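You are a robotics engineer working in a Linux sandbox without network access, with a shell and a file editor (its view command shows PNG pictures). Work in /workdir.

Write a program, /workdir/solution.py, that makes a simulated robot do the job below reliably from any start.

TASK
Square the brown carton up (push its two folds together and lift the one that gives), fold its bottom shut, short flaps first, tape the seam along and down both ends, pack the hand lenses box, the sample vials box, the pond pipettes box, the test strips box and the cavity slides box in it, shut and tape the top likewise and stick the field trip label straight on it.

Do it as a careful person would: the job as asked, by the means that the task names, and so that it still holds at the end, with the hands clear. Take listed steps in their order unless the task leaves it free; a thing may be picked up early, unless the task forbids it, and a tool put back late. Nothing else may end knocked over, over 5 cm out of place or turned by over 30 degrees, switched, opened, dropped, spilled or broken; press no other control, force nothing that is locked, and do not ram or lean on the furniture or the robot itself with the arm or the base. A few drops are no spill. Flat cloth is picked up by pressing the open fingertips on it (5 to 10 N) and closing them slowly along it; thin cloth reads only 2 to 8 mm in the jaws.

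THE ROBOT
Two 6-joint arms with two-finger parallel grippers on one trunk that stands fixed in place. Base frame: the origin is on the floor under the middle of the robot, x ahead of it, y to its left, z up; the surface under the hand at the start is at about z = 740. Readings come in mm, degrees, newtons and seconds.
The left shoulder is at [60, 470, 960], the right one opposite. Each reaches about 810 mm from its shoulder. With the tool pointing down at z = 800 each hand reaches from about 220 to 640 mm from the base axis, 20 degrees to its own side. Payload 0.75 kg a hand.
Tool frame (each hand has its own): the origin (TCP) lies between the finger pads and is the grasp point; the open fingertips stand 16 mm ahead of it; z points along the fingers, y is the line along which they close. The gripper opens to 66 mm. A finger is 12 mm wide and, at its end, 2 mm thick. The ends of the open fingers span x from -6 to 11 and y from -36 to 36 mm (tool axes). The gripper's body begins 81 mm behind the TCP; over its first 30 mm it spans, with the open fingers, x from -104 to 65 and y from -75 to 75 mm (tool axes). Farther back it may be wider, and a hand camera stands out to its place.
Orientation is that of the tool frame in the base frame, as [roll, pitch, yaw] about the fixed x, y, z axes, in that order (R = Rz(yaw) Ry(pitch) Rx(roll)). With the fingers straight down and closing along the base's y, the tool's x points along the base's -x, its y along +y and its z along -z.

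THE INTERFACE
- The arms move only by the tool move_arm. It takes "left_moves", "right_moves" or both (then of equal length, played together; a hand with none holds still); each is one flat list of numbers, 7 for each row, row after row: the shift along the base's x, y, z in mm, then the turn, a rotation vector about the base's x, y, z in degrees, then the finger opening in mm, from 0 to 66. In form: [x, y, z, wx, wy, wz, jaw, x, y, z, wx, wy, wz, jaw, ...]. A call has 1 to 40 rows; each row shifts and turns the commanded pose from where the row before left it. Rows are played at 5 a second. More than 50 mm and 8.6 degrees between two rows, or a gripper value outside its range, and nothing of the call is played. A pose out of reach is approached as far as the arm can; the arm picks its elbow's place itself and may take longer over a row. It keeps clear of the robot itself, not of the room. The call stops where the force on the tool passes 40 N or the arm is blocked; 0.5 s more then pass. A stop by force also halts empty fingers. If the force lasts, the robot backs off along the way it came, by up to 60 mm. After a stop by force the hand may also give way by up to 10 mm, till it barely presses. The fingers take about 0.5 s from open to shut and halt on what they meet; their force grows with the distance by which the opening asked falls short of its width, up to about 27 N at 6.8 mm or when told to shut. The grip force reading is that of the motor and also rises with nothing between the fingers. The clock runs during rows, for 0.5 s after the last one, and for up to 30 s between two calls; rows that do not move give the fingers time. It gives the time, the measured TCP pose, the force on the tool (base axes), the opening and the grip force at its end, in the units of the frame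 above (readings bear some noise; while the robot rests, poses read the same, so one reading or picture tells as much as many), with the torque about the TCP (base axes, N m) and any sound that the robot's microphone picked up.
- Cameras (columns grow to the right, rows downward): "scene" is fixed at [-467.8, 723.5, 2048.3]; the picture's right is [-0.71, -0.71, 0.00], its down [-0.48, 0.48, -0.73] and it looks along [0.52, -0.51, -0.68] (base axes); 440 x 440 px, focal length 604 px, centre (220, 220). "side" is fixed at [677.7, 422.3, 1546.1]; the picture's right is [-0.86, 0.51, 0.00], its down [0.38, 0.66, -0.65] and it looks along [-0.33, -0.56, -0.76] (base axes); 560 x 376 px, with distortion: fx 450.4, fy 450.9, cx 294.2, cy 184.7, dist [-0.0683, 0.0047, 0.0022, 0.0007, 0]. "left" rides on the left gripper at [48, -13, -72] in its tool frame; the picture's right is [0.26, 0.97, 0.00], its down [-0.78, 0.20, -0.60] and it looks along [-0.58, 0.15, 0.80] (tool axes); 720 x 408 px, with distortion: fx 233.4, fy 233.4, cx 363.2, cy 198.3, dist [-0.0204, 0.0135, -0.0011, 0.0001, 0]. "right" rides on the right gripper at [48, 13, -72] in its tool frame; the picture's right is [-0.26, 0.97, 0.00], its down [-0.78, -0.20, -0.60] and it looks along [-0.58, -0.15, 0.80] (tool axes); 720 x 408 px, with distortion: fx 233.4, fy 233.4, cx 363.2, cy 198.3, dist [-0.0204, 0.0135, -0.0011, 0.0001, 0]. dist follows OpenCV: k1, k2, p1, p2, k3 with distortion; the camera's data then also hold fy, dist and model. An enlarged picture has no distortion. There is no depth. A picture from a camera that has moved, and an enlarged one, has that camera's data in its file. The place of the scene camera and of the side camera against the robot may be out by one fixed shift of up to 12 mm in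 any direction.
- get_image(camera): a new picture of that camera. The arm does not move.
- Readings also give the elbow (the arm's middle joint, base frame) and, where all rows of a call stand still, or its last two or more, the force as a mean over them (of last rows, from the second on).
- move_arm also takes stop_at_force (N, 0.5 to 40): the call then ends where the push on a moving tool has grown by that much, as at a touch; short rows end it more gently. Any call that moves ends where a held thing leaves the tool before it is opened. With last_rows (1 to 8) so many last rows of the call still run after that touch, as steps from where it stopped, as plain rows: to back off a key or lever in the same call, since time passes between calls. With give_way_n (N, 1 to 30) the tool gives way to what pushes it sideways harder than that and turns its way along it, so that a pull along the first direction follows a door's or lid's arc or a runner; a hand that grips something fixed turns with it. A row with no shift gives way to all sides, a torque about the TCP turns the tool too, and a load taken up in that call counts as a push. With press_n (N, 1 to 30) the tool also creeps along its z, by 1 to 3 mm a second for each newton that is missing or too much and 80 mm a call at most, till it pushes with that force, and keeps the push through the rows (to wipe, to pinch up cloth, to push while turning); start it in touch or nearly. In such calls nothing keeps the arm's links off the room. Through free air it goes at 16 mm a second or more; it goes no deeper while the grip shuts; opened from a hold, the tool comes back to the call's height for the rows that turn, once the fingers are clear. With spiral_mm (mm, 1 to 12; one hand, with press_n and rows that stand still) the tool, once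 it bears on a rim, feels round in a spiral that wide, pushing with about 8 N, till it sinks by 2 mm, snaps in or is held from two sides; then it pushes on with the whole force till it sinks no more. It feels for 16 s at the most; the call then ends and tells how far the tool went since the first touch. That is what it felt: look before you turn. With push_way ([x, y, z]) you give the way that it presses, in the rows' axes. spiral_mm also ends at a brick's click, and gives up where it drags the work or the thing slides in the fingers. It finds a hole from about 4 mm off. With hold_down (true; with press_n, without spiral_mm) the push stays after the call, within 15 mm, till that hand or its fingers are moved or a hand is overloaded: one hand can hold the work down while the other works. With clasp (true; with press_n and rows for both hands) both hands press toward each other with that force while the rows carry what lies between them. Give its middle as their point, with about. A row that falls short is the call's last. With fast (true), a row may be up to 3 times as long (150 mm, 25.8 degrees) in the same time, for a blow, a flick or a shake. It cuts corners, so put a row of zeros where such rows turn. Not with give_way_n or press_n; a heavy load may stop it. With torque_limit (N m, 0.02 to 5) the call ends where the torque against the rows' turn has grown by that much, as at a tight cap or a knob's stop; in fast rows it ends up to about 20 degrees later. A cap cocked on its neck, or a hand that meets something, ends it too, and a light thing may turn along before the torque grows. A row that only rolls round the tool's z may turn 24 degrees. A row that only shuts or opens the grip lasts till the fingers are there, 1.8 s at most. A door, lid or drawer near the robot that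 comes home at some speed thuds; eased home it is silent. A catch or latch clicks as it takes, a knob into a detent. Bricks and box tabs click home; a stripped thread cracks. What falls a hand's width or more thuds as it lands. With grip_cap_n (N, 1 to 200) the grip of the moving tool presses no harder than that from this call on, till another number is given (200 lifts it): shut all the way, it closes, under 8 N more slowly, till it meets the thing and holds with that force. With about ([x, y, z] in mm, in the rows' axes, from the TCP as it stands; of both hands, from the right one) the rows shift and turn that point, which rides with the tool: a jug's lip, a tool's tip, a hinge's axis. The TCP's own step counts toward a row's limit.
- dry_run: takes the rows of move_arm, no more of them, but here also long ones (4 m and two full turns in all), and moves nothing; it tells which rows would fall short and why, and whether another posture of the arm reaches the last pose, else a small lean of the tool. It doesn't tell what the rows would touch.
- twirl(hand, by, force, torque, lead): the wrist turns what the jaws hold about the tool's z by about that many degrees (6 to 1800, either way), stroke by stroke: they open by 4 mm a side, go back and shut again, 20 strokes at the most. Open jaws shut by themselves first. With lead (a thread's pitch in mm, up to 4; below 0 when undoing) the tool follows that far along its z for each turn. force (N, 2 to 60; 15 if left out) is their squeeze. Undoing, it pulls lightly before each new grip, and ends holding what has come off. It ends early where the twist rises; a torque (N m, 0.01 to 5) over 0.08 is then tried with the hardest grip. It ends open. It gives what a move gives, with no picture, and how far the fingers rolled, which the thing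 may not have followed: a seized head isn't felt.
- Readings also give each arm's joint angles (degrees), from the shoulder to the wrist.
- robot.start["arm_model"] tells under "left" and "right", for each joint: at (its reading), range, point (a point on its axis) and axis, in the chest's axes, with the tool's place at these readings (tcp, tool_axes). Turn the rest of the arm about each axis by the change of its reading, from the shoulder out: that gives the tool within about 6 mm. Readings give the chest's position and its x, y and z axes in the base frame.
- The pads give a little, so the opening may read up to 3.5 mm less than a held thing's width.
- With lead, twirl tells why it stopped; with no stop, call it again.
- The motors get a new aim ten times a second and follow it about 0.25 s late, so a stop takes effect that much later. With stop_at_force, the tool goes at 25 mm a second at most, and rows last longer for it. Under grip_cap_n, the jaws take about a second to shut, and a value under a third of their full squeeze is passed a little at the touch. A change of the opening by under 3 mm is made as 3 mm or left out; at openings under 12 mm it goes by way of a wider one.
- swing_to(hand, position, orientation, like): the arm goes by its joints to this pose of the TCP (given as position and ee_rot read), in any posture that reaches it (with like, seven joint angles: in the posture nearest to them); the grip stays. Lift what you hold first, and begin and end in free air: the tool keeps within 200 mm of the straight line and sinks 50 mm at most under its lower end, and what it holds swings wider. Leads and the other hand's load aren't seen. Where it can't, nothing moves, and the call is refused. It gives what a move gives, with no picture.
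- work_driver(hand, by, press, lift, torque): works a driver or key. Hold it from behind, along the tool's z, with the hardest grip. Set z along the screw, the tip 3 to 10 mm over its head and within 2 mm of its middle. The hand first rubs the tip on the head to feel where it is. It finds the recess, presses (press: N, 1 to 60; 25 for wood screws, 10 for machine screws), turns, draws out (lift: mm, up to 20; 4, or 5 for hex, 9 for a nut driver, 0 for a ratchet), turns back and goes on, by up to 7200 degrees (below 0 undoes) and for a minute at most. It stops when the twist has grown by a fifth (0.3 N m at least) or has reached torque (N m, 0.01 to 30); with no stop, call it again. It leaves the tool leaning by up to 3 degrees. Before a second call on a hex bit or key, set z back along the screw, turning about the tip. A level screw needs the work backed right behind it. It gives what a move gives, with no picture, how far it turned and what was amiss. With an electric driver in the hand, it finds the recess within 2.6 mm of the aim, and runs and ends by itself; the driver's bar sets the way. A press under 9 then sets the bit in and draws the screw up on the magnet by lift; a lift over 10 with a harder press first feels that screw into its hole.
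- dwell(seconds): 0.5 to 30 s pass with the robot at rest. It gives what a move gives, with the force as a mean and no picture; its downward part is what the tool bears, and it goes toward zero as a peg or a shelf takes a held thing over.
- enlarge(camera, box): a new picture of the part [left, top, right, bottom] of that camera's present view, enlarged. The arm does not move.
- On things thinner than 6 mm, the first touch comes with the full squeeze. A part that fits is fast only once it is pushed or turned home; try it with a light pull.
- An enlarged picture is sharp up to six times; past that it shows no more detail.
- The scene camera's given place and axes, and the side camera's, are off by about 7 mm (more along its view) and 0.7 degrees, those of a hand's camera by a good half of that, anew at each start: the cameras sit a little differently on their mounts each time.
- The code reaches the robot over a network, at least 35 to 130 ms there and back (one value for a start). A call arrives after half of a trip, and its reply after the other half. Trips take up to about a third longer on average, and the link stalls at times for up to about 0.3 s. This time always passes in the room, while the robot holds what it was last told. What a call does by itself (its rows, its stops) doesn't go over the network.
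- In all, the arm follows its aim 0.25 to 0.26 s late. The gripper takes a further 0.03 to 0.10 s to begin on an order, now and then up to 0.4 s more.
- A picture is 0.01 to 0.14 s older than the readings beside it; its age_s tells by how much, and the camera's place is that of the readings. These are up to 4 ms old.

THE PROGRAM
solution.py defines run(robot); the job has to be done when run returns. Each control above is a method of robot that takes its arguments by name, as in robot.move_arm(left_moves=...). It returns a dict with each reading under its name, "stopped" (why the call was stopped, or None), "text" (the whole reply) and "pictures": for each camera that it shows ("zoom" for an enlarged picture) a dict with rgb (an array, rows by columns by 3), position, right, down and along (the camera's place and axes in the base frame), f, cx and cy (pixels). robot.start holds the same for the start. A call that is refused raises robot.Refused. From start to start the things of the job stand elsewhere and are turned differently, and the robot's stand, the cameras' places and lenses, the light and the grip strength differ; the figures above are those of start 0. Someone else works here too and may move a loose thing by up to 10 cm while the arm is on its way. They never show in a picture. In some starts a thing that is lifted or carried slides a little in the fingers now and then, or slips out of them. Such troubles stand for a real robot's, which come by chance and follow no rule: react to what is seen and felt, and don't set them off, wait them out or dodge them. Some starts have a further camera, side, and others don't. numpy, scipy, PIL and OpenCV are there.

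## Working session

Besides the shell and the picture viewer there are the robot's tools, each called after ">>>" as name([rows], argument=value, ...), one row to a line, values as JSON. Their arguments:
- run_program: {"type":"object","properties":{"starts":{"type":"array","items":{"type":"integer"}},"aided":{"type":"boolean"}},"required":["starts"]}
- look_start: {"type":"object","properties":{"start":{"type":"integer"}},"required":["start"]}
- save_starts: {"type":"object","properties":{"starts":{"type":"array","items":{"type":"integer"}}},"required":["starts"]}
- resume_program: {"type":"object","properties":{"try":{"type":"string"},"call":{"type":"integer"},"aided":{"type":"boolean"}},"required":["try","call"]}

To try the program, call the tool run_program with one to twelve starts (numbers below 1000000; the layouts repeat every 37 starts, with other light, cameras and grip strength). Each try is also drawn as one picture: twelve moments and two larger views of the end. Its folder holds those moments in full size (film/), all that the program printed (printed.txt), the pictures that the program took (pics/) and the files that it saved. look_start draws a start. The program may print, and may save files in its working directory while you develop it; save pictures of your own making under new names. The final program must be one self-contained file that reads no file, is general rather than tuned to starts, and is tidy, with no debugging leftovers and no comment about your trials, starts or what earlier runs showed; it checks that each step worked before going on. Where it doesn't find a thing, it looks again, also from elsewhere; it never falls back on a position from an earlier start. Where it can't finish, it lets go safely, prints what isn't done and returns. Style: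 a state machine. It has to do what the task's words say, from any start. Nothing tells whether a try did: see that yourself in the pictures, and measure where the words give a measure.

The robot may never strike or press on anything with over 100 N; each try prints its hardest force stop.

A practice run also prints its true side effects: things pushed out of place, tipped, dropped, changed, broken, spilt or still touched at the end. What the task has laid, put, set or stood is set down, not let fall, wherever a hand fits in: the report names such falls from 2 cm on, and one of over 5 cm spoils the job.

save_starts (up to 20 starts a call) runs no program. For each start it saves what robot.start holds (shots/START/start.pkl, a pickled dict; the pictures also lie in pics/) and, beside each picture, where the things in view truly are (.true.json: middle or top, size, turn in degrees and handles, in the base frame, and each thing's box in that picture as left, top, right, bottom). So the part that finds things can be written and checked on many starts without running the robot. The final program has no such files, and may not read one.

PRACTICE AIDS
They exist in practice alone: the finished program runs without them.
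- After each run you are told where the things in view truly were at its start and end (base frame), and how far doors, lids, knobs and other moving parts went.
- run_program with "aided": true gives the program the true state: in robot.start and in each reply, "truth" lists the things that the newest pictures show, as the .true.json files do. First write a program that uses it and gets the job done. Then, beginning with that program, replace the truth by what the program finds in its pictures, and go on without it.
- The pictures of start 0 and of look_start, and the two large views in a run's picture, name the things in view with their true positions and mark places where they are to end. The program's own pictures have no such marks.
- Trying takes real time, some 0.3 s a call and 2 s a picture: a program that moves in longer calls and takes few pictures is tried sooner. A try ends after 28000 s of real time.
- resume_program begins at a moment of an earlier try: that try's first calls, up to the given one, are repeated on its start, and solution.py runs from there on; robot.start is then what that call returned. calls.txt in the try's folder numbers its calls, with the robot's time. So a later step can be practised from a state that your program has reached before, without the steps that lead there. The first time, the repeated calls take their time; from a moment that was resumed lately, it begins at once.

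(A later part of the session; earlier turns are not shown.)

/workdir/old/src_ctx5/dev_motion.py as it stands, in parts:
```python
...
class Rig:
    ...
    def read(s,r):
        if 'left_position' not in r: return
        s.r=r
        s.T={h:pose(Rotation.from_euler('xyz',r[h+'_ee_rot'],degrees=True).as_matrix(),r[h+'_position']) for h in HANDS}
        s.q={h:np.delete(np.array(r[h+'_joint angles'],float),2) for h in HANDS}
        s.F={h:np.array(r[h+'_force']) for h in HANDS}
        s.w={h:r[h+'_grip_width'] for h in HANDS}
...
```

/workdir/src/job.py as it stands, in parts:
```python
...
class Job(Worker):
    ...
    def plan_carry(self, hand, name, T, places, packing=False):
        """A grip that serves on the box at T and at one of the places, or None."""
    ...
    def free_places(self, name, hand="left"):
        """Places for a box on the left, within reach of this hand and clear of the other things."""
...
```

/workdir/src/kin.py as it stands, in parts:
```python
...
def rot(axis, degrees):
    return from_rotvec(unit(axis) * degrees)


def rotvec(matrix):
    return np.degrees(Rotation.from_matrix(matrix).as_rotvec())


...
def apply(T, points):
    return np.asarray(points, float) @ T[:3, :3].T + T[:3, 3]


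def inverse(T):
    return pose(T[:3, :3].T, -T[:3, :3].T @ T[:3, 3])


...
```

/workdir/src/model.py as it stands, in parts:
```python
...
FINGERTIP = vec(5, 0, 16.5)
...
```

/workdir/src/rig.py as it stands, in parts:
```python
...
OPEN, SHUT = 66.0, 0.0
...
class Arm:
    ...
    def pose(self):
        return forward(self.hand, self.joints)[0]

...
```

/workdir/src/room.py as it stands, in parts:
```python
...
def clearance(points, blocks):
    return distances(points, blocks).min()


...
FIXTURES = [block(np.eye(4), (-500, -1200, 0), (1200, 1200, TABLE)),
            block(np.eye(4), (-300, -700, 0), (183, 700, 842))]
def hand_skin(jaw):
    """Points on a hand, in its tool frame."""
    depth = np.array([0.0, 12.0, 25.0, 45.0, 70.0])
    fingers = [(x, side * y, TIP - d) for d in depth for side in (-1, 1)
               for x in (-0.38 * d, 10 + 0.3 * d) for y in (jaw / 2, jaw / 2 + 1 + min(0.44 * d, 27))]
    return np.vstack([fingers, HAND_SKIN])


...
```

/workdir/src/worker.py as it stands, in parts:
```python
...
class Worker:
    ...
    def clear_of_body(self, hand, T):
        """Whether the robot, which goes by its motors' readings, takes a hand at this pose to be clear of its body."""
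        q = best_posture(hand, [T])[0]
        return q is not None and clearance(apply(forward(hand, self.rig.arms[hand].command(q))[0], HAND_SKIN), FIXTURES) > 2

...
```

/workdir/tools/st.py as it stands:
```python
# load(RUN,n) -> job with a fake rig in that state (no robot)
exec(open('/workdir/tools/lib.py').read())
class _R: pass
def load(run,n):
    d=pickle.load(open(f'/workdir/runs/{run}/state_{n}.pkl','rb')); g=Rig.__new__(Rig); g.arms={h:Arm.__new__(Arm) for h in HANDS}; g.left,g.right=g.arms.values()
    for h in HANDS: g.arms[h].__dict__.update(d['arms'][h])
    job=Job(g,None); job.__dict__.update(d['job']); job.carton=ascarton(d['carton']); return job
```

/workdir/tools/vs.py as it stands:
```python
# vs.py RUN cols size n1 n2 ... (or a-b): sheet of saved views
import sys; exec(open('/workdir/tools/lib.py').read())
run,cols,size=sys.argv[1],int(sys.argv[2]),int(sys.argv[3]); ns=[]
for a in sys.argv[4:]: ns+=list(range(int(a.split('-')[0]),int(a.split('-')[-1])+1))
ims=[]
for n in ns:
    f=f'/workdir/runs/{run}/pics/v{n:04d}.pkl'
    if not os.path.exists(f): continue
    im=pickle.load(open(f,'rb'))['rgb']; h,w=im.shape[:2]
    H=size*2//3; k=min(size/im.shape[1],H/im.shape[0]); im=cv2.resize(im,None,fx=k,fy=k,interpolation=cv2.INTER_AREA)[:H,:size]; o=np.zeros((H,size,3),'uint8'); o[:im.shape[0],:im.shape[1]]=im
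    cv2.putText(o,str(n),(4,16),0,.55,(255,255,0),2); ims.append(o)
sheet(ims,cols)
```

```bash
cd /workdir && sed -n '/== clear_site/,/== drag_carton/p' runs/162_start7407/log.txt | grep -v "^   C \|PEEK\|^   hand len\|^   sample\|^   test\|^   cavity" | cut -c1-170 | head -50; sed -n '/def plan_carry/,/def topple_box/p' src/job.py
```

```text
== clear_site 38 t0
   pick test strips [-1.4  0.7 -3.1]
   held #49 L 60 0.94 d1.7 [-4.5 -0.9  4.   0.   0.   0. ] | true [-3.8 -1.2  3.2] 1
   put test strips [-1.1  0.9  0.2]
   pond pipette #61 Lscsi 104 0.94 d0.8 [217.4  68.  754.  -98.9] | err [-0.3 -0.8 -1.  -0.2] tilt 1
   pick pond pipettes [ 0.5 -2.9  6.8]
!! TROUBLE clear_site 66 the pond pipettes box is not in the jaws
== take_stock 67 t0
   pond pipette #92 scsi 36 0.95 d1.4 [ 211.5   63.5  754.  -112.6] | err [ 2.7 -1.2 -6.   2.1] tilt 91
== clear_site 98 t0
   pond pipette #102 Lscsi 41 0.64 d1.4 [ 201.7   67.4  754.  -111.7] | err [-7.   2.7 -6.   3. ] tilt 91
103 t133 l p[210.8  73.3 797.1] e[ 2.3 -0.7  6.7] F[ 1. -1.  3.] w65.9  left hand out of reach, approached as far as the arm can=row 2 (row 2: the arm would meet the robo
104 t134 l p[210.8  73.3 796.9] e[ 2.3 -0.7  6.5] F[ 2. -1.  4.] w65.9  left hand out of reach, approached as far as the arm can=row 1 (row 1: the arm would meet the robo
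   pick pond pipettes [2.1 0.2 0.5]
!! TROUBLE clear_site 107 the pond pipettes box is not in the jaws
== take_stock 108 t0
   pond pipette #133 scsi 31 0.94 d1.8 [ 207.8   73.1  754.  -120.7] | err [-1.9  1.3 -6.  -4. ] tilt 91
== clear_site 139 t0
   pond pipette #143 Lscsi 67 0.80 d1.0 [ 206.7   75.1  754.  -117.7] | err [-3.   3.4 -6.  -1. ] tilt 91
   pick pond pipettes [ 0.3  2.4 -1.7]
!! TROUBLE clear_site 147 the pond pipettes box has left the jaws
== take_stock 148 t0
157 t195 l p[315.7 -18.  950.5] e[-1.4  1.3 -1.3] F[-4.  8.  0.] w65.9  heard=thud
   pond pipette #172 scsi 0 0.00 d20.0 NONE | true [307.5 305.2 754. ] 88.29 0
   lookout pond pipettes box left
   pond pipette #176 scsiLscsi 84 0.89 d1.1 [308.7 305.6 754.   89.2] | err [1.2 0.4 0.  0.9] 
== clear_site 182 t0
   pick sample vials [ 0.6  1.3 -0.8]
   held #193 L 75 0.96 d1.3 [-4.7 -0.8  2.5  0.   0.   0. ] | true [-5.8 -0.9  1.3] 1
   put sample vials [ 0.2 -0.6  1. ]
   red tape gun #205 Rscsi 268 0.94 d0.9 [ 406.1 -483.5  769.    21.9] | err [-0.4 -0.2  0.  -0.4] 
   red tape gun #215 Rscsi 204 0.91 d1.0 [ 405.9 -525.   769.    22.6] | err [ 0.2 -0.8  0.   0.3] 
   pick hand lenses [-0.7  1.1 -1.7]
   held #232 L 56 0.95 d1.2 [-0.9 -0.4  6.1  0.   0.   0. ] | true [-1.6 -0.9  4.3] 1
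   put hand lenses [-2.   0.1 -0. ]
== drag_carton 241 t299
    def plan_carry(self, hand, name, T, places, packing=False):
        """A grip that serves on the box at T and at one of the places, or None."""
        for grab, held in box_grips(BOXES[name], packing):
            if self.has_room(hand, name, T @ grab, 3):
                for place in places:
                    if (place @ held)[0, 0] < 0 if packing else self.has_room(hand, name, place @ held, 6):
                        return grab, held, place
        return None

    def holds_box(self, hand, name):
        return abs(self.rig.arms[hand].width - BOXES[name][1] + 1) < 5

    def check_held(self, hand):
        name = self.carried[hand][0]
        if not self.holds_box(hand, name):
            raise Trouble(f"the {name} box has left the jaws")

    def take_box(self, hand, name, grab, held):
        """Picks a box up; gives False if a last look shows that it needs another grip."""
        rig, size, before = self.rig, BOXES[name], self.boxes[name]
        self.begin(hand, [shifted(before @ grab, 60 * Z), before @ grab], OPEN)
        self.busy.add(hand)
        self.find_box(name, flat=True)
        distance, turn = gap(before, self.boxes[name])
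        if distance > 14 or turn > 10:
            self.busy.discard(hand)
            self.tries["take_box", name] += 1
            if self.tries["take_box", name] % 3 == 0:
                raise Trouble(f"the {name} box is not where it was")
            return False
        pick = self.boxes[name] @ grab
        rig.move(**{hand: shifted(pick, 22 * Z)}, step=20)
        rig.settle(hand, tries=1, within=2.0)
        peek_box(self, hand, name, pick)  # dev
        rig.move(**{hand: pick}, step=10, hold=1)
        rig.settle(hand, tries=1, within=4.0)
        log("   pick", name, rig.arms[hand].pose[:3, 3] - pick[:3, 3])  # dev
        peek_box(self, hand, name, pick)  # dev
        if rig.arms[hand].pose[2, 3] > pick[2, 3] + 9:
            raise Trouble(f"the fingers have landed on the {name} box")
        rig.grip(hand, SHUT, rows=6, grip_cap_n=BOX_GRIP_N)
        if not self.holds_box(hand, name):
            raise Trouble(f"the {name} box is not in the jaws")
        self.carried[hand], self.load[hand] = (name, held), apply(inverse(held), skin(-size / 2, size / 2))
        rig.move(**{hand: [shifted(pick, 12 * Z), shifted(pick, 60 * Z)]}, step=15, hold=1)
        self.check_held(hand)
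        return True

    def set_box(self, hand, place, over=60.0):
        """Sets the carried box down at a place, coming from so high over it."""
        rig, (name, held) = self.rig, self.carried[hand]
        self.begin(hand, [shifted(place @ held, over * Z), place @ held], without=[name])
        self.check_held(hand)
        seen = self.eyes.box_in_hand(hand, name, held)
        if seen is not None and gap(seen, held)[0] > 4:
            held = seen
            self.carried[hand] = name, held
        put = place @ held
        rig.move(**{hand: [shifted(put, over * Z), shifted(put, 40 * Z)]}, step=20, hold=1)
        rig.settle(hand, tries=1, within=1.5)
        rig.move(**{hand: put}, step=8, hold=1)
        if rig.arms[hand].pose[2, 3] > put[2, 3] + 3:
            rig.settle(hand, tries=1)
        log("   put", name, rig.arms[hand].pose[:3, 3] - put[:3, 3])  # dev
        if rig.arms[hand].pose[2, 3] > put[2, 3] + 9:
            raise Trouble(f"something is in the way of the {name} box")
        rig.grip(hand, min(BOXES[name][1] + 8, OPEN), grip_cap_n=FULL_GRIP_N)
        self.boxes[name] = place
        del self.carried[hand], self.load[hand]
        rig.move(**{hand: [shifted(put, 25 * Z), shifted(put, over * Z)]}, step=20)
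        self.busy.discard(hand)

    def return_box(self, hand):
        """Puts the carried box down, if it is still in the jaws: where it was taken, or else at a free place."""
        arm, (name, held) = self.rig.arms[hand], self.carried[hand]
        free = (T for T in self.free_places(name, hand) if self.has_room(hand, name, T @ held, 6))
        for place in itertools.chain([self.boxes[name]], itertools.islice(free, 0, 9, 3)):
            with contextlib.suppress(Trouble):
                self.rig.move(**{hand: shifted(arm.goal, Z * np.clip(TABLE + 170 - arm.goal[2, 3], 10, 130))}, step=15)
            with contextlib.suppress(Trouble):
                self.set_box(hand, place)
            if hand not in self.carried or not self.holds_box(hand, name):
                self.carried.pop(hand, None)
                self.load.pop(hand, None)
                return
        raise Trouble(f"the {name} box cannot be set down")

    def remoteness(self, name):
        return np.linalg.norm(self.boxes[name][:2, 3] - SHOULDER["left"][:2])

    def nearest_first(self):
        return sorted(self.boxes, key=self.remoteness)

    def free_places(self, name, hand="left"):
        """Places for a box on the left, within reach of this hand and clear of the other things."""
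        size, others, zone = BOXES[name], self.things(name)[1:], self.work_zone()
        rows = range(190, 431, 40) if hand == "left" else range(110, 0, -30)
        spots = [vec(x, y, TABLE + size[2] / 2) for y in rows for x in np.arange(self.edge + 65, 521, 40)]
        places = [pose(rot(Z, bearing("left", at) + turn), at) for turn in (0, 60, 120) for at in spots]
        top = skin(-size / 2 + size[2] * Z, size / 2)
        return [T @ pose(rot(Z, turn)) for T in places for turn in (0, 180)
                if clearance(apply(T, top), others) > 35 and (hand == "right" or clearance(apply(T, top), zone) > 6)]

    def pull_box(self, name):
        """Draws a box that no grip reaches toward the left arm, with the fingertips on its top."""
        T, size, others = self.boxes[name], BOXES[name], self.things(name)[1:]
        sides = apply(T, skin(-size / 2, size / 2, 15.0))
        for way, shift in box_pulls(T, size):
            lane = np.vstack([sides + share * shift for share in np.linspace(0.15, 1, 6)])
            if (clearance(lane, others) > 6 and lane[:, 0].min() > self.edge + 10 and best_posture("left", way)[1] > 0
                    and min(clearance(apply(P, hand_skin(SHUT)), others) for P in way) > 2):
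                self.park("right")
                self.begin("left", way, SHUT)
                self.rig.move(left=way[1:3], step=6, hold=1)
                self.rig.move(left=way[3:], step=8)
                self.boxes[name] = shifted(T, 0.8 * shift)
                self.find_box(name)
                return True
        return False

    def topple_box(self, name):
```

```bash
cd /workdir && sed -n '/^def box_grips/,/^def box_pulls/p' src/moves.py; sed -n '/def has_room/,/def plan_carry/p;/def topple_box/,/def work_zone/p' src/job.py; sed -n '/    def box(self/,/    def box_in_hand/p' src/eyes.py; sed -n '/    def find(self/,/def find_level/p' src/worker.py; grep -n "^BOXES" -A2 src/model.py; python3 tools/vs.py 162_start7407 4 400 58-61 91-92 100-102 132-133 141-143
```

```text
def box_grips(size, upright=False):
    """Ways to take a box, the plainest first: the tool in the box's frame before and after the jaws have squared it."""
    def tool(twist, tip, lean, turn):
        axes = rot(Z, twist) @ rot(Y, lean) @ rot(X, tip) @ frame(-Z, x=X) @ rot(Z, turn)
        return placed(axes, FINGERTIP, (0, 0, size[2] / 2 - 14))

    twists, tips, leans = (np.union1d(a, np.negative(a)) for a in ((0, 12, 24, 32, 38), (0, 7, 14), (0, 15, 30, 42, 50)))
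    ways = itertools.product(twists, tips, leans, (0, 180))
    for twist, tip, lean, turn in sorted(ways, key=lambda w: abs(w[0]) / 6 + abs(w[1]) / 4 + abs(w[2]) / 15):
        if upright and (tip or lean or abs(twist) > 24) or size[1] / np.cos(np.radians(twist)) + abs(twist) / 5 > 59:
            continue
        yield tool(twist, tip, lean, turn), tool(0, 0, lean, turn)


def box_pulls(T, size):
    def has_room(self, hand, name, tool, room):
        """Whether the open hand gets down to this pose, between the things round a box."""
        others, fingers = self.things(name)[1:], hand_skin(OPEN)
        return (best_posture(hand, [shifted(tool, 60 * Z), tool])[1] > 3 and apply(tool, fingers)[:, 2].min() > TABLE + 2
                and all(clearance(apply(shifted(tool, z * Z), fingers), others) > room for z in (0, 20, 40, 60)))

    def plan_carry(self, hand, name, T, places, packing=False):
    def topple_box(self, name):
        """Looks from several sides whether a box stands on a long side; if so, tips it over onto its bottom."""
        rig, size, others, point = self.rig, BOXES[name][[0, 2, 1]], self.things(name)[1:], self.boxes[name][:3, 3]
        self.eyes.glance(point, 260)
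        self.look_round("left" if point[1] > -60 else "right", point, 260, 3)
        self.find_box(name, fresh=False)
        T = self.boxes[name]
        if T[2, 2] > 0.5:
            return
        S = pose(frame(Z, x=np.cross(T[:3, 2], Z)), T[:3, 3])
        foot, jaw = apply(S, -size / 2 * (0, 1, 1)), size[1] + 12
        for (grab, _), hand in itertools.product(box_grips(size), HANDS):
            way = [placed(rot(S[:3, 0], angle), foot, foot + 2 * Z) @ S @ grab for angle in (0, 16, 32, 46)]
            way = [shifted(way[0], 60 * Z), *way, way[-1] @ pose(None, -60 * Z)]
            fingers = np.vstack([apply(T, hand_skin(jaw)) for T in way[2:]])
            if (self.has_room(hand, name, way[1], 3) and best_posture(hand, way)[1] > 3
                    and clearance(fingers, others) > 3 and fingers[:, 2].min() > TABLE + 2):
                self.park(OTHER[hand])
                self.begin(hand, way, OPEN)
                rig.move(**{hand: way[1]}, step=10, hold=1)
                rig.grip(hand, SHUT, rows=6, grip_cap_n=BOX_GRIP_N)
                rig.move(**{hand: way[2:5]}, step=8, turn=4, hold=1)
                rig.grip(hand, jaw, grip_cap_n=FULL_GRIP_N)
                rig.move(**{hand: way[5]}, step=6)
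                self.boxes[name] = shifted(S, -size[2] / 1.2 * S[:3, 1])
                self.find_box(name)
                return
        raise Trouble(f"no hand can tip the {name} box back")

    def shift_box(self, name, places, near_will_do=False):
        """Carries a box to one of the places, if need be by way of another one or after drawing it nearer."""
        ways = [(hand, places) for hand in HANDS] + [(hand, self.free_places(name, hand)) for hand in HANDS]
        for _ in range(6):
            if self.boxes[name][2, 2] < 0.5:
                self.topple_box(name)
                continue
            plans = ((way, self.plan_carry(way[0], name, self.boxes[name], way[1])) for way in ways)
            (hand, goals), plan = next((found for found in plans if found[1]), (ways[0], None))
            if plan:
                grab, held, place = plan
                self.park(OTHER[hand])
                if self.take_box(hand, name, grab, held):
                    self.set_box(hand, place)
                    self.find_box(name, flat=True)
                    if goals is places:
                        return
            elif near_will_do and self.remoteness(name) <= FARTHEST_BOX:
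                return
            elif not self.pull_box(name):
                break
        raise Trouble(f"no hand gets at the {name} box")

    def clear(self, zone, but=None):
        """Moves the boxes that lie in a zone to free places."""
        for name in self.nearest_first():
            if name != but and clearance(apply(self.boxes[name], skin(-BOXES[name] / 2, BOXES[name] / 2)), zone) < 0:
                self.shift_box(name, self.free_places(name))

    def relay_places(self, name):
        """Places between the left hand's side and the carton where the right hand can take a box squarely, even if it
        is set down a little off. Other boxes are moved away from there."""
        size = BOXES[name]
        middle = vec(max(self.edge + 42, 270), 70, TABLE + size[2] / 2)
        self.clear([block(pose(None, middle), (-58, -70, -30), (58, 70, 30))], but=name)
        shifts = (0, 0, 0), (0, -10, 0), (0, 10, 0), (-10, 0, 0), (-10, -10, 0), (0, -20, 0), (-10, -20, 0)
        spots = [pose(rot(Z, yaw), middle + shift) for yaw in (85, 110, 60, 135, 35) for shift in shifts]
        square = [grab for grab, _ in itertools.islice(box_grips(size, upright=True), 2)]
        for slack in (5, 2.5, 0):
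            sure = [T for T in spots if any(all(self.has_room("right", name, shifted(T, slack * way) @ grab, 3)
                                                for way in (X, Y, -X, -Y)) for grab in square)]
            if len(sure) > 3:
                break
        log("   relay", slack, len(sure))  # dev
        return [T @ pose(rot(Z, turn)) for T in sure for turn in (0, 180)]

    def pack_boxes(self):
        """Packs one box, which the right hand takes upright; the left hand brings it over if need be."""
        name = next((name for name in BOXES if name in self.boxes), None)
        if name is None:
            self.park(*HANDS)
            return "fold_short_flaps"
        places = [packed(self.carton.rim, name) @ pose(rot(Z, turn)) for turn in (0, 180)]
        if not self.plan_carry("right", name, self.boxes[name], places, packing=True):
            relay = self.relay_places(name)
            if not relay and self.tries["bring_back", len(self.done)] < 3:
                return "bring_back"
            if relay:
                self.shift_box(name, relay)
        plan = self.plan_carry("right", name, self.boxes[name], places, packing=True)
        if not plan:
            raise Trouble(f"the right hand cannot take the {name} box")
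        grab, held, place = plan
        self.park("left")
        if not self.take_box("right", name, grab, held):
            return "pack_boxes"
        place = inverse(self.carton.rim) @ place
        self.set_box("right", self.confirm_carton() @ place, 125.0)
        self.measure_carton()
        if not self.eyes.box_shows(name, self.boxes[name]):
            raise Trouble(f"the {name} box does not show in the carton")
        self.packed[name] = self.boxes.pop(name)
        self.done.add(f"pack the {name} box")
        peek(self)  # dev
        return "pack_boxes"

    # Shutting the upper end

    def fold_short_flaps(self):
        """Folds both short flaps in, and leaves the right fingers standing between their edges to hold them."""
        if self.misplaced():
            return "bring_back"
        rig, flaps = self.rig, self.carton.upper
        left, right = min(flaps["left"], SPLAYED) if self.carton.end == "top" else flaps["left"], flaps["right"]
        w, shares = np.interp(flaps["far"], [-45, 0], [33, 19]), np.linspace(0, 1, 10)

        def arcs(B):
            return ([on_left_flap(B, a, force=np.interp(a - left, [0, 20], [0, 5])) for a in left + shares * (93 - left)],
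                    [on_right_flap(B, a, w, force=np.interp(a - right, [0, 20], [0, 4.5])) for a in right + shares * (93 - right)])

        B = self.carton.rim
        lefts, rights = arcs(B)
        self.begin("left", [on_left_flap(B, left, 45)] + lefts, 30.0)
        self.begin("right", [shifted(on_right_flap(B, right, w, 14), 50 * Z)] + rights + [wedge(B, OPEN / 2, -36, w=w)], OPEN)
        B = self.confirm_carton()
        lefts, rights = arcs(B)
        rig.move(left=on_left_flap(B, left, 6), right=on_right_flap(B, right, w, 6), step=15, hold=1)
        rig.settle(*HANDS)
        rig.move(left=lefts, right=rights, step=9, hold=1)
        B = self.measure_carton(self.carton.folded(left=100, right=100))
        rig.move(right=[wedge(B, u, z, -5 * Z, w) for u, z in ((42, -16), (31, -24), (31, -35))], step=5, hold=1)
        depth = apply(inverse(B) @ rig.right.pose, FINGERTIP)[2]
        log("   tip", apply(inverse(B) @ rig.right.pose, FINGERTIP))  # dev
        if depth > -22:
            raise Trouble("the short flaps do not go down")
        B = self.measure_carton()
        rig.move(right=wedge(B, OPEN / 2, -31, -4 * Z, w), step=4, hold=1)
        self.exits["right"] = [(54, [wedge(B, OPEN / 2, z, w=w) for z in (-20, 100)])]
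        rig.move(left=[on_left_flap(B, 85, 10), shifted(on_left_flap(B, 60, 50), 40 * Z)], step=15)
        self.measure_carton()
        self.busy.add("right")
        return "fold_near_flap"

    def pinch_long_flap(self, hand, angle):
        B = self.carton.rim
        self.begin(hand, [on_long_flap(hand, B, angle, 150, 65)] + [on_long_flap(hand, B, a) for a in (angle, 30, 78)], 44.0)
        self.rig.move(**{hand: [on_long_flap(hand, B, angle, 125), on_long_flap(hand, B, angle)]}, step=20, hold=1)
        self.rig.settle(hand, tries=1, within=1.5)
        width = self.rig.grip(hand, SHUT, grip_cap_n=FULL_GRIP_N)
        log("   pinch", hand, width)  # dev
        if width < 1:
            raise Trouble("the long flap is not in the jaws")
        self.exits[hand] = [(SHUT, [on_long_flap(hand, B, a) for a in (68, 58, 48)]),
                            (24, [on_long_flap(hand, B, 48, 130), shifted(on_long_flap(hand, B, 48, 150), 40 * Z)])]

    def fold_near_flap(self):
        """Folds the near long flap over the short ones: by its edge where the hand has room, else by a push."""
        rig, B, near = self.rig, self.carton.rim, self.carton.upper["near"]
        w, wedged = np.interp(self.carton.upper["far"], [-45, 0], [36, 24]), "right" in self.busy
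        pinch = on_long_flap("left", B, near)
        if clearance(apply(pinch, hand_skin(44)), FIXTURES) > 1 and self.clear_of_body("left", pinch):
            self.pinch_long_flap("left", near)
            arc = [on_long_flap("left", B, a) for a in np.linspace(near, 78, 8)[1:]]
        else:
            arc = [on_near_flap(B, a, force=np.interp(a - near, [0, 20], [0, 4.5])) for a in np.linspace(near, 90, 11)]
            self.begin("left", [shifted(on_near_flap(B, near, 22), 60 * Z)] + arc, SHUT)
            rig.move(left=on_near_flap(B, near, 14), step=20)
        if wedged:
            rig.move(right=wedge(B, OPEN / 2, -29, -4 * Z, w, 12), step=4, turn=2)
        rig.move(left=arc, step=8, hold=1)
        self.carton = self.carton.folded(near=78, left=88, right=88)
        peek(self)  # dev
        if wedged:
            rig.move(right=wedge(B, OPEN / 2, -20, w=w), jaw={"right": 54}, step=3)
            self.exits["right"] = [(54, wedge(B, OPEN / 2, 100, w=w))]
            self.leave("right")
        self.busy.clear()
        self.measure_carton(flaps=25.0)
        if self.carton.upper["near"] < 50:
            raise Trouble("the near flap does not lie over the short ones")
        return "fold_far_flap"

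    def fold_far_flap(self):
        """Folds the far long flap by its edge; the left hand then takes over and holds both down."""
        rig, B, far = self.rig, self.carton.rim, self.carton.upper["far"]
        self.pinch_long_flap("right", far)
        rig.move(right=[on_long_flap("right", B, a) for a in np.linspace(far, 78, 11)[1:]], step=10, hold=1)
        if "left" in self.exits:
            self.leave("left")
        else:
            rig.move(left=shifted(rig.left.pose, 70 * Z), step=15)
        self.carton = self.carton.folded(near=45, far=45)
        self.begin("left", [holding_down(B, 12, z) for z in (65, 0)], SHUT)
        rig.move(left=holding_down(B, 12, 12, -4 * Z), step=10)
        del self.exits["right"]
        rig.grip("right", 10)
        rig.move(right=on_long_flap("right", B, 78, 150), step=10)
        rig.move(left=holding_down(B, 12, 0, -12 * Z), right=shifted(on_long_flap("right", B, 78, 170), 90 * Z), step=20, hold=1)
        return "check_flaps"

    def hold_flaps(self):
        """Presses both long flaps down where they have sprung up."""
        B = self.carton.rim
        self.begin("left", [holding_down(B, 24, z) for z in (60, 42)], SHUT)
        B = self.confirm_carton(flaps=0.0)
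        way = [holding_down(B, w, z) for w, z in ((24, 44), (15, 34), (11, 20))] + [holding_down(B, 12, 0, -12 * Z)]
        self.rig.move(left=way, step=8, hold=1)
        return "check_flaps"

    def check_flaps(self):
        self.busy.add("left")
        B = self.measure_carton(self.carton.with_flaps((90, 90, 90, 90)), flaps=25.0)
        proud = self.rig.left.pose[2, 3] - holding_down(B, 12)[2, 3]
        log("   proud", proud)  # dev
        if proud > 8 or self.carton.upper["far"] < 65:
            self.done.discard(f"fold the {self.carton.end} shut")
            raise Trouble("the flaps do not lie flat")
        self.carton = self.carton.with_flaps((90, 90, 90, 90))
        self.done.add(f"fold the {self.carton.end} shut")
        return "fetch_gun"

    # The tape

    @property
    def hold(self):
        """The gun's pose in the right tool frame, but for its play between the pads."""
        return gun_in_hand(*(self.hang * (1, 0, 1, 1, 1)))

    def watch_gun(self, unsure=False):
        if abs(self.rig.right.width - 22) > 4:
            raise Trouble("the gun has left the jaws")
        hang = self.eyes.gun_in_hand(self.hang, unsure)
        if hang is not None:
            self.hang, self.load["right"] = hang, apply(gun_in_hand(*hang), GUN_SKIN)
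        elif unsure:
            raise Trouble("the gun does not show in the jaws")

    def take_handle(self, poses, force, width=22.0):
        """Grips the handle of the lying gun, in a posture that serves for these poses; the first three lead there."""
        rig = self.rig
        self.begin("right", poses, width + 23)
        rig.move(right=poses[1:3], step=20, hold=1)
        rig.settle("right", tries=1, within=2.0)
        if abs(rig.grip("right", SHUT, rows=6, grip_cap_n=force) - width) > 3:
            raise Trouble("the gun's handle is not in the jaws")

    def aim_at_gun(self, way):
        """Looks at the gun from the start of a way, which gives the hand's poses from the gun's; gives those poses."""
        self.begin("right", way(self.gun), 45.0)
        self.gun = self.find_level("gun", self.gun)
        return way(self.gun)

    def slide_gun(self, shift):
        """Slides the lying gun by its handle, and keeps count of how far it is from its place."""
< truncated lines 276-397 >
...   def tape_right_wall(self):
        """Rolls the tape to the seam's end and down the right wall, and cuts it there; the left hand backs the carton."""
        rig, end, top = self.rig, ROLLER_END, ROLLER_TOP
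        self.begin("left", [bracing(self.carton.rim, off, z) for off, z in ((25, 60), (0, 0))], SHUT)
        self.watch_gun()
        B = self.confirm_carton(flaps=0.0)
        rig.move(left=[bracing(B, 20), bracing(B, 3)], step=15)
        self.lay_tape((97, top, 13, 8, 90), step=5)
        self.hover((100, top + 3, 12), (end + 2, top + 2, 12), (end + 9, top - 4, 12), step=6)
        self.roll((end + 8, -15, 13), step=6)
        self.lay_tape((end, -29, 16, 7, 180), step=3, braced=True)
        self.lay_tape((end, -51, 24, 7, 180), step=4, braced=True)
        for stop in ((end, -52, 40, 6, 180), (end, -54, 54, 4.5, 180), (end + 2, -54, 62, 4, 180)):
            self.roll(stop, braced=True)
        rig.move(left=bracing(B, 8), right=carrying_gun(gun_on_seam(B, end + 12, -52, 60), self.hold, 0 * Z), step=5)
        rig.move(left=[bracing(B, 20), bracing(B, 30, 60)], step=15, turn=4,
                 right=[carrying_gun(gun_on_seam(B, *stop), self.hold, 0 * Z) for stop in ((end + 30, -50, 60), (end + 60, 20, 70))])
        self.busy.clear()
        self.unchecked_tape = True
        return "put_gun_back"

    def return_gun(self):
        """Takes the gun away from the carton and lays it where it was, if it is still in the jaws."""
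        rig, G = self.rig, self.gun
        lean = max(self.hang[0] + 20, 20)
        first = 90 + self.hang[0] - lean

        def lowering(angle, lift=0.0):
            T = lifting_gun(G, angle, lean * angle / first, lift)
            return shifted(T, -G[:3, :3] @ rot(Y, angle) @ vec(self.hang[3], 0, self.hang[4]))

        if clearance(apply(rig.right.goal @ self.hold, GUN_SKIN), self.things("gun")) < 25:
            with contextlib.suppress(Trouble):
                rig.move(right=shifted(rig.right.goal, 70 * Z), step=12)
        if abs(rig.right.width - 22) < 4:
            self.begin("right", [lowering(first, 70), lowering(first), lowering(0)], without=["gun"])
            rig.move(right=lowering(first, 14), step=16)
            rig.move(right=[lowering(a, 4) for a in np.linspace(first, 0, 8)], step=14, hold=1)
            rig.settle("right", tries=1, within=3.0)
            rig.grip("right", 45)
            rig.move(right=lowering(0, 110))
        self.hang = None
        self.load.pop("right", None)

    def gun_is_back(self, G):
        if G is not None and np.all(np.less(gap(G, self.gun_place), (30, 15))):
            self.gun, self.gun_place = G, None
        return self.gun_place is None

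    def put_gun_back(self):
        self.return_gun()
        self.eyes.glance(self.gun[:3, 3], 400)
        return "check_tape" if self.gun_is_back(self.eyes.level_thing("gun", self.gun)) else "take_stock"

    def check_tape(self):
        """Looks at both end walls and at the seam between them."""
        self.park("left")
        self.eyes.seen = []
        for hand in HANDS:
            self.begin(hand, [facing_end_wall(hand, self.carton.rim)], OPEN)
            self.eyes.glance(self.carton.rim[:3, 3], 360, keep=True)
        self.carton = self.eyes.carton(self.carton, flaps=0.0, doubt=5.0) or self.carton
        bare, self.unchecked_tape = self.eyes.bare_places(self.carton), False
        if bare:
            raise Trouble("there is no tape on " + ", ".join(bare))
        self.done.add(f"tape the {self.carton.end}")
        return "turn_upright" if self.carton.end == "bottom" else "fetch_label"

    # The label

    def plan_label(self):
        """A hand, a grip and a side of the seam that serve at the feeder and on the carton."""
        B, fingers = self.carton.rim, hand_skin(LABEL_JAW)
        at_feeder, at_carton = self.things("label"), self.things()
        for grip in label_grips():
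            taking = [round_label(self.label, grip, 45), round_label(self.label, grip), holding_label(self.label, grip, 85, 45)]
            if min(clearance(apply(T, fingers), at_feeder) for T in taking) < 3:
                continue
            for hand, w in itertools.product(HANDS[::-1], (34, -34)):
                L = label_place(B, hand, w)
                laying = [holding_label(L, grip, 100), holding_label(L, grip), holding_label(L, grip, 40, 50)]
                pressing = [on_label(OTHER[hand], L, y, z) for y, z in ((90, 60), (-6, 0))]
                if (min(best_posture(*way)[1] for way in ((hand, taking), (hand, laying), (OTHER[hand], pressing))) > 3
                        and clearance(apply(laying[1], HAND_SKIN), at_carton) > 5):
                    return hand, grip, w
        raise Trouble("no hand can take the label")

    def fetch_label(self):
        """Pinches the end of the label that stands out from the feeder, and peels the label off."""
        rig = self.rig
        self.park(*HANDS)
        self.label = before = self.find_level("label", self.label)
        hand, grip, w = self.plan_label()
        log("   label plan", hand, w, grip[0], grip[1][:3, 2] * 10)  # dev
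        self.begin(hand, [round_label(before, grip, back) for back in (45, 0)], LABEL_JAW)
        self.busy.add(hand)
        self.label = L = self.find_level("label", before)
        if gap(before, L)[0] > 14:
            raise Trouble("the label is not where it was")
        rig.move(**{hand: [round_label(L, grip, back) for back in (20, 0)]}, step=8, hold=1)
        rig.settle(hand)
        for _ in range(3):
            # The label may brush both fingers as they bend it up, which stops the move like a slip.
            with contextlib.suppress(Slip):
                rig.move(**{hand: holding_label(L, grip, 2)}, jaw={hand: 14}, step=4, hold=1)
                break
        rig.grip(hand, SHUT, grip_cap_n=FULL_GRIP_N)
        peek_label(self, hand)  # dev
        rig.move(**{hand: [holding_label(L, grip, *at) for at in ((15, 2), (45, 20), (85, 45))]}, step=8)
        self.eyes.glance(L[:3, 3], 300)
        if self.eyes.label_at(L) is not None:
            raise Trouble("the label is still on the feeder")
        self.label_plan, self.load[hand] = (hand, grip, w), apply(inverse(grip[1]), skin(-LABEL_HALF - 12 * Z, LABEL_HALF))
        return "lay_label"

    def lay_label(self):
        """Lays the label on the carton, far end first."""
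        rig, (hand, grip, w) = self.rig, self.label_plan
        L, other = label_place(self.carton.rim, hand, w), OTHER[hand]
        self.busy.add(hand)
        self.begin(hand, [holding_label(L, grip, height) for height in (100, 0)])
        self.begin(other, [on_label(other, L, y, z) for y, z in ((90, 60), (-6, 0))], SHUT)
        L = label_place(self.confirm_carton(flaps=0.0), hand, w)
        pinch = self.find("label", lambda: self.eyes.label_in_hand(hand, grip[1]), rig.arms[hand].pose[:3, 3], 260)
        grip = grip[0], pinch
        self.begin(other, [on_label(other, L, y, z) for y, z in ((90, 60), (-6, 0))], SHUT)
        rig.move(**{hand: holding_label(L, grip, 75)}, step=10, hold=1)
        rig.settle(hand)
        rig.move(**{hand: [holding_label(L, grip, height) for height in (60, 45, 30, 15, 3)]}, step=4, hold=1)
        self.label_plan = hand, grip, w
        peek_label(self, hand)  # dev
        return "press_label"

    def dab(self, hand, L, places):
        for y in places:
            self.rig.move(**{hand: [self.rig.arms[hand].goal if y == places[0] else on_label(hand, L, y + 8, 10),
                                    on_label(hand, L, y, 10)]}, step=12)
            self.rig.move(**{hand: on_label(hand, L, y, force=8)}, step=5, hold=2)

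    def press_label(self):
        """The other hand presses the label on and holds it while the fingers come free; they then press their end on."""
        rig, (hand, grip, w) = self.rig, self.label_plan
        L, other = label_place(self.carton.rim, hand, w), OTHER[hand]
        self.label_plan, self.stuck = None, inverse(self.carton.rim) @ L
        del self.load[hand]
        self.dab(other, L, (42, 26, 10, -5))
        rig.grip(hand, 12)
        rig.move(**{hand: [holding_label(L, grip, 1, back) for back in (8, 36)]}, step=3, hold=1)
        rig.move(**{hand: holding_label(L, grip, 40, 50)}, step=8)
        peek_label(self, hand)  # dev
        rig.move(**{other: [on_label(other, L, -5, 10), on_label(other, L, 60, 60)]}, step=12)
        self.busy.clear()
        self.park(other)
        self.begin(hand, [on_label(hand, L, -10, z) for z in (50, 0)], SHUT)
        self.dab(hand, L, (-10, -26, -42))
        rig.move(**{hand: [on_label(hand, L, -42, z) for z in (10, 60)]}, step=12)
        return "check_label"

    def check_label(self):
        self.park(*HANDS)
        B = self.measure_carton(flaps=0.0)
        L = self.find("label", lambda: self.eyes.label_at(B @ self.stuck), B[:3, 3], 300)
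        log("   label on carton", apply(inverse(B), L[:3, 3]), wrap(yaw_of(L) - yaw_of(B), 90))  # dev
        if abs(wrap(yaw_of(L) - yaw_of(B), 90)) < 5:
            self.done.add("stick the label on straight")
        return "tidy_up"

    def tidy_up(self):
        """Slides the gun back to its place, if it had to make way."""
        if np.linalg.norm(self.gun_shift) > 20:
            self.slide_gun(-self.gun_shift)
            self.park("right")
        if np.linalg.norm(self.gun_shift) > 25:
            raise Trouble("the gun is not back in its place")
        self.done.add("put the tape gun back")
    def box(self, name, guess, hiding, flat=False):
        """The pose of a box; with flat, it is taken to lie flat unless it has left the place guessed."""
        def fits():
            if flat:
                fit = fit_striped(self.seen, name, BOXES[name], guess, hiding, trust=3.0)
                if gap(fit.pose, guess)[0] < 14:
                    yield fit
            if guess is not None:
                yield fit_box(self.seen, name, guess, hiding, trust=3.0)
            taken = list(hiding)
            for region in ([] if guess is None else [round_about(guess[:2, 3])]) + [ANYWHERE["box"]] * 3:
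                T = search_box(self.seen, name, *region, taken)
                yield fit_box(self.seen, name, T, hiding)
                taken.append(block(T, -BOXES[name] / 2, BOXES[name] / 2))

        fit = self.first_good(fits(), 25, 0.55, 2.5)
        return fit and fit.pose

    def level_thing(self, kind, guess):
        """The gun or the label as it lies."""
        looks, seek, spread = {"gun": (GUN_LOOKS, search_gun, 1.0), "label": (LABEL_LOOKS, search_label, 1.5)}[kind]

        def fits():
            if guess is not None:
                yield fit_level(self.seen, looks, guess, (20, 20, 15, spread))
            yield fit_level(self.seen, looks, seek(self.seen, *ANYWHERE[kind]), (20, 20, 15, spread))

        fit = self.first_good(fits(), 40, 0.25 if kind == "label" else 0.4, 2.0)
        return fit and (level(*fit.numbers) if kind == "label" else fit.pose)

    def fallen_gun(self, hiding):
        fit = self.first_good([fit_fallen_gun(self.seen, (180, -900), (720, 60), hiding)], 120, 0.42, 2.0)
        return fit and fit.pose

    def gun_in_hand(self, guess, unsure=False):
        """The numbers of how the gun hangs in the right jaws."""
        tool = self.rig.right.pose
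        self.glance(apply(tool, (20, 0, 100)), 380)
        doubts = ((12, 4, 2, 6, 3), 20.0) if unsure else ((3, 4, 1, 3, 1.5), 12.0)

        def best(cameras):
            views = [view for view in self.seen if view.hand in cameras]
            fit = fit_gun_in_hand(views, tool, guess, *doubts)
            for by in (-12, 12, -26, -42) if unsure else ():
                other = fit_gun_in_hand(views, tool, np.add(guess, (by, 0, 0, 0, 0)), *doubts)
                if other.hits > 1.25 * fit.hits:
                    fit = fit_gun_in_hand(views, tool, other.numbers, *doubts)
            return fit

        fit = self.first_good(map(best, (["right", None], ["right"])), 40, 0.35, 2.5)
        return fit and fit.numbers

    def box_in_hand(self, hand, name, held):
    def find(self, name, finder, point, size, fresh=True):
        """What a finder makes of pictures from here or, failing that, from elsewhere."""
        if fresh:
            self.eyes.glance(point, size)
        found = finder()
        nearer = sorted(set(HANDS) - self.busy, key=lambda hand: np.linalg.norm(point - SHOULDER[hand]))
        outlooks = [(hand, T, point) for pair in zip(*(lookouts(hand, point) for hand in nearer)) for hand, T in zip(nearer, pair)]
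        outlooks += [(hand, T, at) for hand in nearer for y in (150, 480) for at in [vec(420, SIDE[hand] * y, TABLE)]
                     for T in itertools.islice(lookouts(hand, at), 0, None, 3)]
        for hand, T, at in outlooks:
            if found is None and self.look_out(hand, T):
                log("   lookout", name, hand)  # dev
                self.eyes.glance(at, size + 300, keep=True)
                found = finder()
        if found is None:
            raise Trouble(f"the {name} is not to be seen")
        return found

    def find_carton(self, *guesses, size=480, **doubts):
        def finder():
            return next(filter(None, (self.eyes.carton(guess, **doubts) for guess in guesses)), None)

        self.carton = guesses[0]
        self.carton = self.find("carton", finder, self.carton.pose[:3, 3], size)

    def measure_carton(self, guess=None, **doubts):
        """Measures the carton as well as can be while the hands stay where they are; gives its rim frame."""
        guess = guess or self.carton
        self.eyes.glance(guess.pose[:3, 3], 480)
        found = self.eyes.carton(guess, doubt=5.0, **doubts)
        if not (found or self.eyes.carton(guess, share=0.3, doubt=20.0, **doubts)):
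            raise Trouble("the carton does not show where it should")
        self.carton = found or guess
        return self.carton.rim

    def confirm_carton(self, **doubts):
        """Looks again before the hands touch the carton; gives its rim frame."""
        distance, turn = gap(self.carton.rim, self.measure_carton(**doubts))
        if distance > 14 or turn > 6:
            raise Trouble("the carton is not where it was")
        return self.carton.rim

    def find_box(self, name, fresh=True, flat=False):
        guess = self.boxes.get(name)
        hiding = self.carton.blocks() + self.box_blocks(name)
        point = vec(400, 150, TABLE) if guess is None else guess[:3, 3]
        self.boxes[name] = self.find(name + " box", lambda: self.eyes.box(name, guess, hiding, flat), point, 260, fresh)

    def find_level(self, kind, guess, fresh=True):
6:BOXES = {"hand lenses": vec(86, 52, 32), "sample vials": vec(80, 54, 34), "pond pipettes": vec(104, 38, 28),
7-         "test strips": vec(78, 40, 26), "cavity slides": vec(82, 32, 22)}
8-PACKING = {"hand lenses": (-41, 0, 6), "sample vials": (30, 0, 6), "pond pipettes": (-1, -4, 39),
```

View /workdir/tmp/a.png

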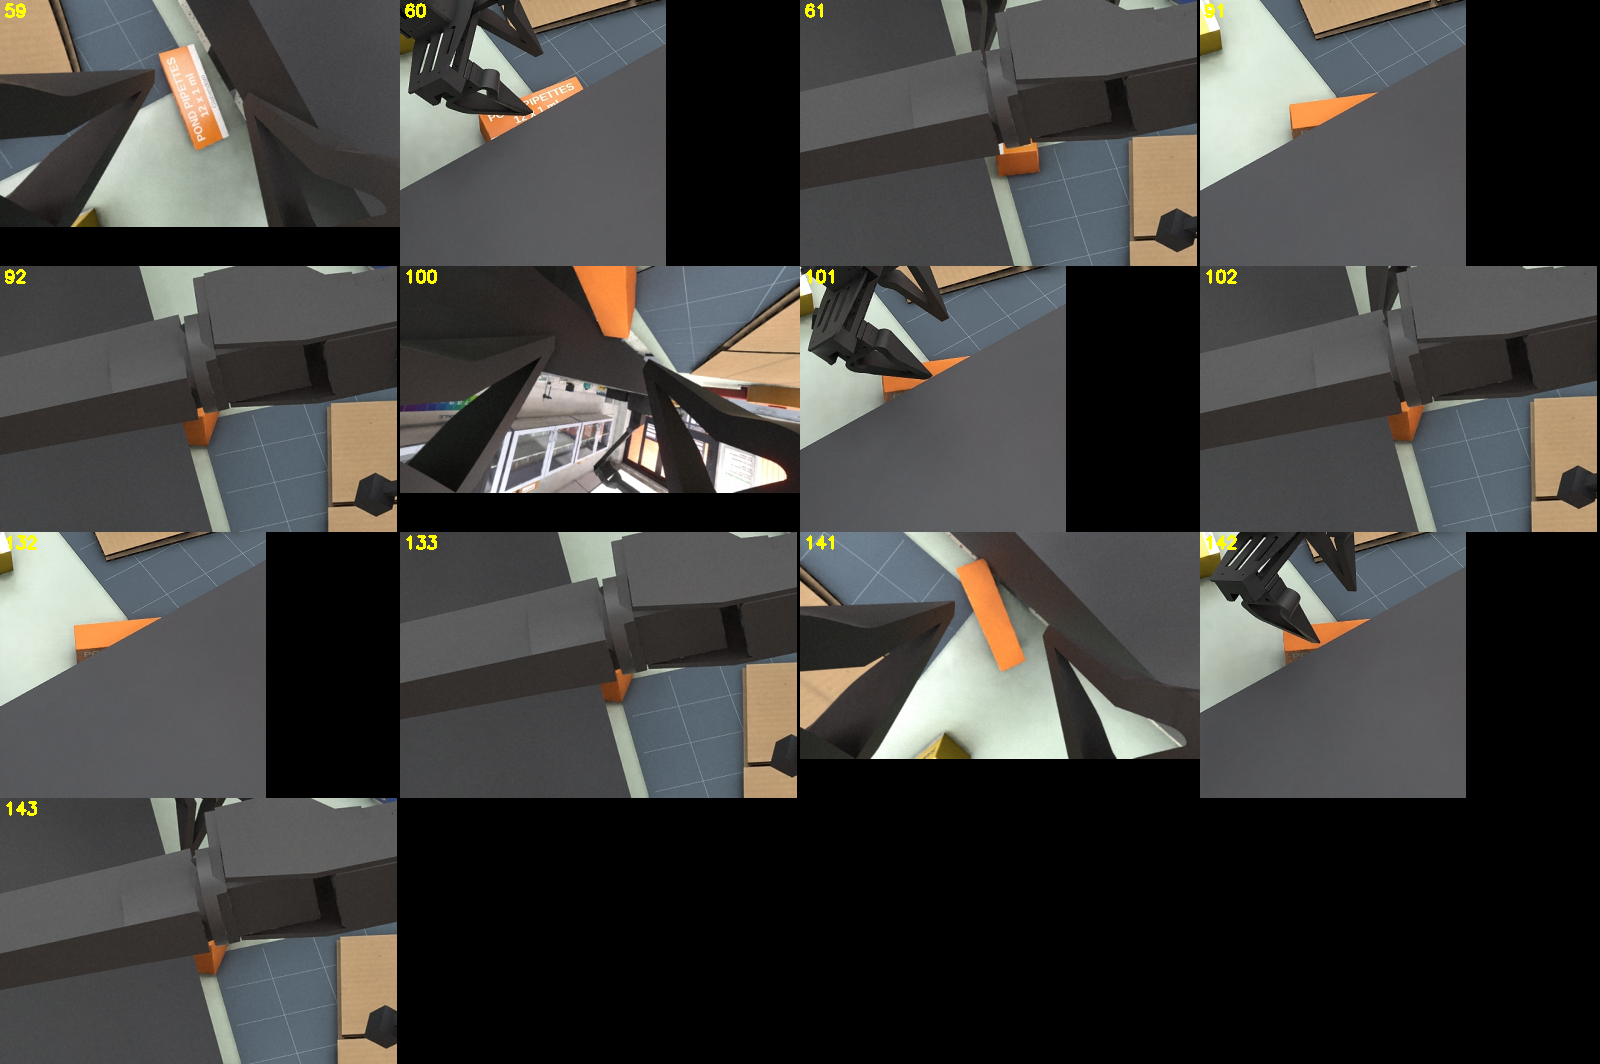

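```bash
cd /workdir && python3 - <<'E'
exec(open('/workdir/tools/st.py').read())
j=load('162_start7407',38); n='pond pipettes'
j.boxes.pop('test strips')
T=pose(rot(Z,-98.9),(217.4,68,754)); j.boxes[n]=T
g,h,p=j.plan_carry('left',n,T,j.free_places(n))
P=T@g; print(P.round(2), rotvec(g[:3,:3]@h[:3,:3].T), np.degrees(np.arccos(-P[2,2])))
print('clear', clearance(apply(P,hand_skin(OPEN)),FIXTURES[1:]), j.clear_of_body('left',P), j.rig.left.offsets)
print('tips', apply(inverse(T)@P,[FINGERTIP+33*Y,FINGERTIP-33*Y]))
E
sed -n '/^def box_pulls/,/^def /p' src/moves.py | head -20; sed -n '/^def fit_striped/,/^def search_box/p' src/shapes.py | head -70; grep -h "   pick " runs/1[4-6]*/log.txt | sed 's/.*\[//;s/\]//' | awk '{z=$3; b=int(z+10.5)-10; c[b]++} END{for(k=-8;k<14;k++) if(c[k]) printf "%d:%d ",k,c[k]; print ""}'; grep -h -B1 "TROUBLE.*not in the jaws\|TROUBLE.*landed" runs/1[3-6]*/log.txt | grep pick
```

```text
[[ -0.5  -0.8  -0.4 227.1]
 [ -0.6   0.7  -0.5  79.2]
 [  0.7   0.   -0.7 762.9]
 [  0.    0.    0.    1. ]] [ -0.   0. -32.] 42.00000000000001
clear 4.667463130458572 True [-0.3 -0.2 -0.  -0.2  1.8 -2.4]
tips [[-17.5 -28.   -0. ]
 [ 17.5  28.   -0. ]]
def box_pulls(T, size):
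    """Ways to draw the box at T nearer with the shut left fingers on its top: their poses, and the shift of the box."""
    top = apply(T, size[2] / 2 * Z)
    for length, swerve, dip in itertools.product((90, 55), (0, 25, -25, 50, -50), (55, 45, 35)):
        axes, shift = aimed(bearing("left", top), dip, 90), -length * heading(bearing("left", top) + swerve)
        over, first, last = (placed(axes, FINGERTIP, at) for at in (top + 45 * Z, top, top + shift))
        yield [over, first, pushing("left", first, -7 * Z), pushing("left", last, 4 * unit(shift) - 7 * Z),
               last, shifted(last, 45 * Z)], shift


def packed(B, name):
def fit_striped(views, name, size, T, hiding, trust=0.0):
    """Fits a box with a stripe on its upper face near T, either way round; trust favours the way that T has."""
    guesses = [level(*T[:2, 3], yaw_of(T) + turn, TABLE + size[2] / 2) for turn in (0, 180)]
    fits = [fit_level(views, [(name, *box_looks(size))], guess, hiding=hiding) for guess in guesses]
    scores = [stripe_shows(views, name, size, fit.pose, hiding) + 20 * fit.share for fit in fits]
    return fits[int(scores[1] > scores[0] + trust)]


def fit_tipped(views, name, T, hiding):
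    """Fits a box that stands on a long side near T: on its plain back, or on its front, which has a stripe."""
    size = BOXES[name][[0, 2, 1]]
    solid = block(HERE, -size / 2, size / 2)
    on_back = fit_striped(views, name, size, T, hiding)
    on_back.pose = on_back.pose @ pose(rot(X, -90))
    on_front = fit_level(views, [(name, [solid], [])], level(*T[:2, 3], yaw_of(T), TABLE + size[2] / 2), hiding=hiding)
    faces = [apply(on_front.pose, [size / 2 * (x, y, z) for x in np.linspace(-0.8, 0.8, 9) for z in (-0.8, -0.4, 0, 0.4)])
             for y in (-1.02, 1.02)]
    shares = [cover(views, name, face, moved([solid], on_front.pose) + list(hiding)) for face in faces]
    plain = [weight @ (share - 0.8) for share, weight in shares]
    on_front.pose = on_front.pose @ pose(rot(Z, 180 * (plain[0] > plain[1])) @ rot(X, 90))
    return max(on_back, on_front, key=lambda fit: fit.score)


def fit_box(views, name, T, hiding, trust=0.0):
    """Fits a box near T: lying flat, unless it shows clearly better as tipped."""
    flat = fit_striped(views, name, BOXES[name], T, hiding, trust)
    if flat.share > 0.92:
        return flat
    tipped = fit_tipped(views, name, fit_tipped(views, name, T, hiding).pose, hiding)
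    if tipped.score > flat.score:
        flat = max(flat, fit_striped(views, name, BOXES[name], tipped.pose, hiding), key=lambda fit: fit.score)
    DEV["tipped"] = flat.share, flat.score, tipped.share, tipped.score  # dev
    return tipped if tipped.share > max(flat.share + 0.05, 0.72) and tipped.score > 1.2 * flat.score + 10 else flat


def search_box(views, name, low, high, taken=()):
-7:1 -6:2 -5:3 -4:6 -3:66 -2:200 -1:203 0:109 1:27 2:1 4:2 5:1 7:1 8:1 12:1 
   pick pond pipettes [ 2.2  4.3 11.9]
   pick test strips [4.5 0.5 4.2]
   pick test strips [ 0.2  2.4 -1.6]
   pick cavity slides [-0.1  1.2 -1.9]
   pick cavity slides [-1.5 -0.2 -2.2]
   pick hand lenses [ 6.8 -0.6  4.4]
   pick hand lenses [ 3.1 -2.4 11.6]
   pick hand lenses [-0.7 -0.6 -1.2]
   pick cavity slides [0.9 0.6 3.8]
   pick hand lenses [0.9 1.  0.6]
   pick hand lenses [ 0.6 -1.3 -0.8]
   pick cavity slides [-0.7  0.4 -1.8]
   pick sample vials [-0.7  0.8 -0.8]
   pick pond pipettes [ 0.5 -2.9  6.8]
   pick pond pipettes [2.1 0.2 0.5]
```

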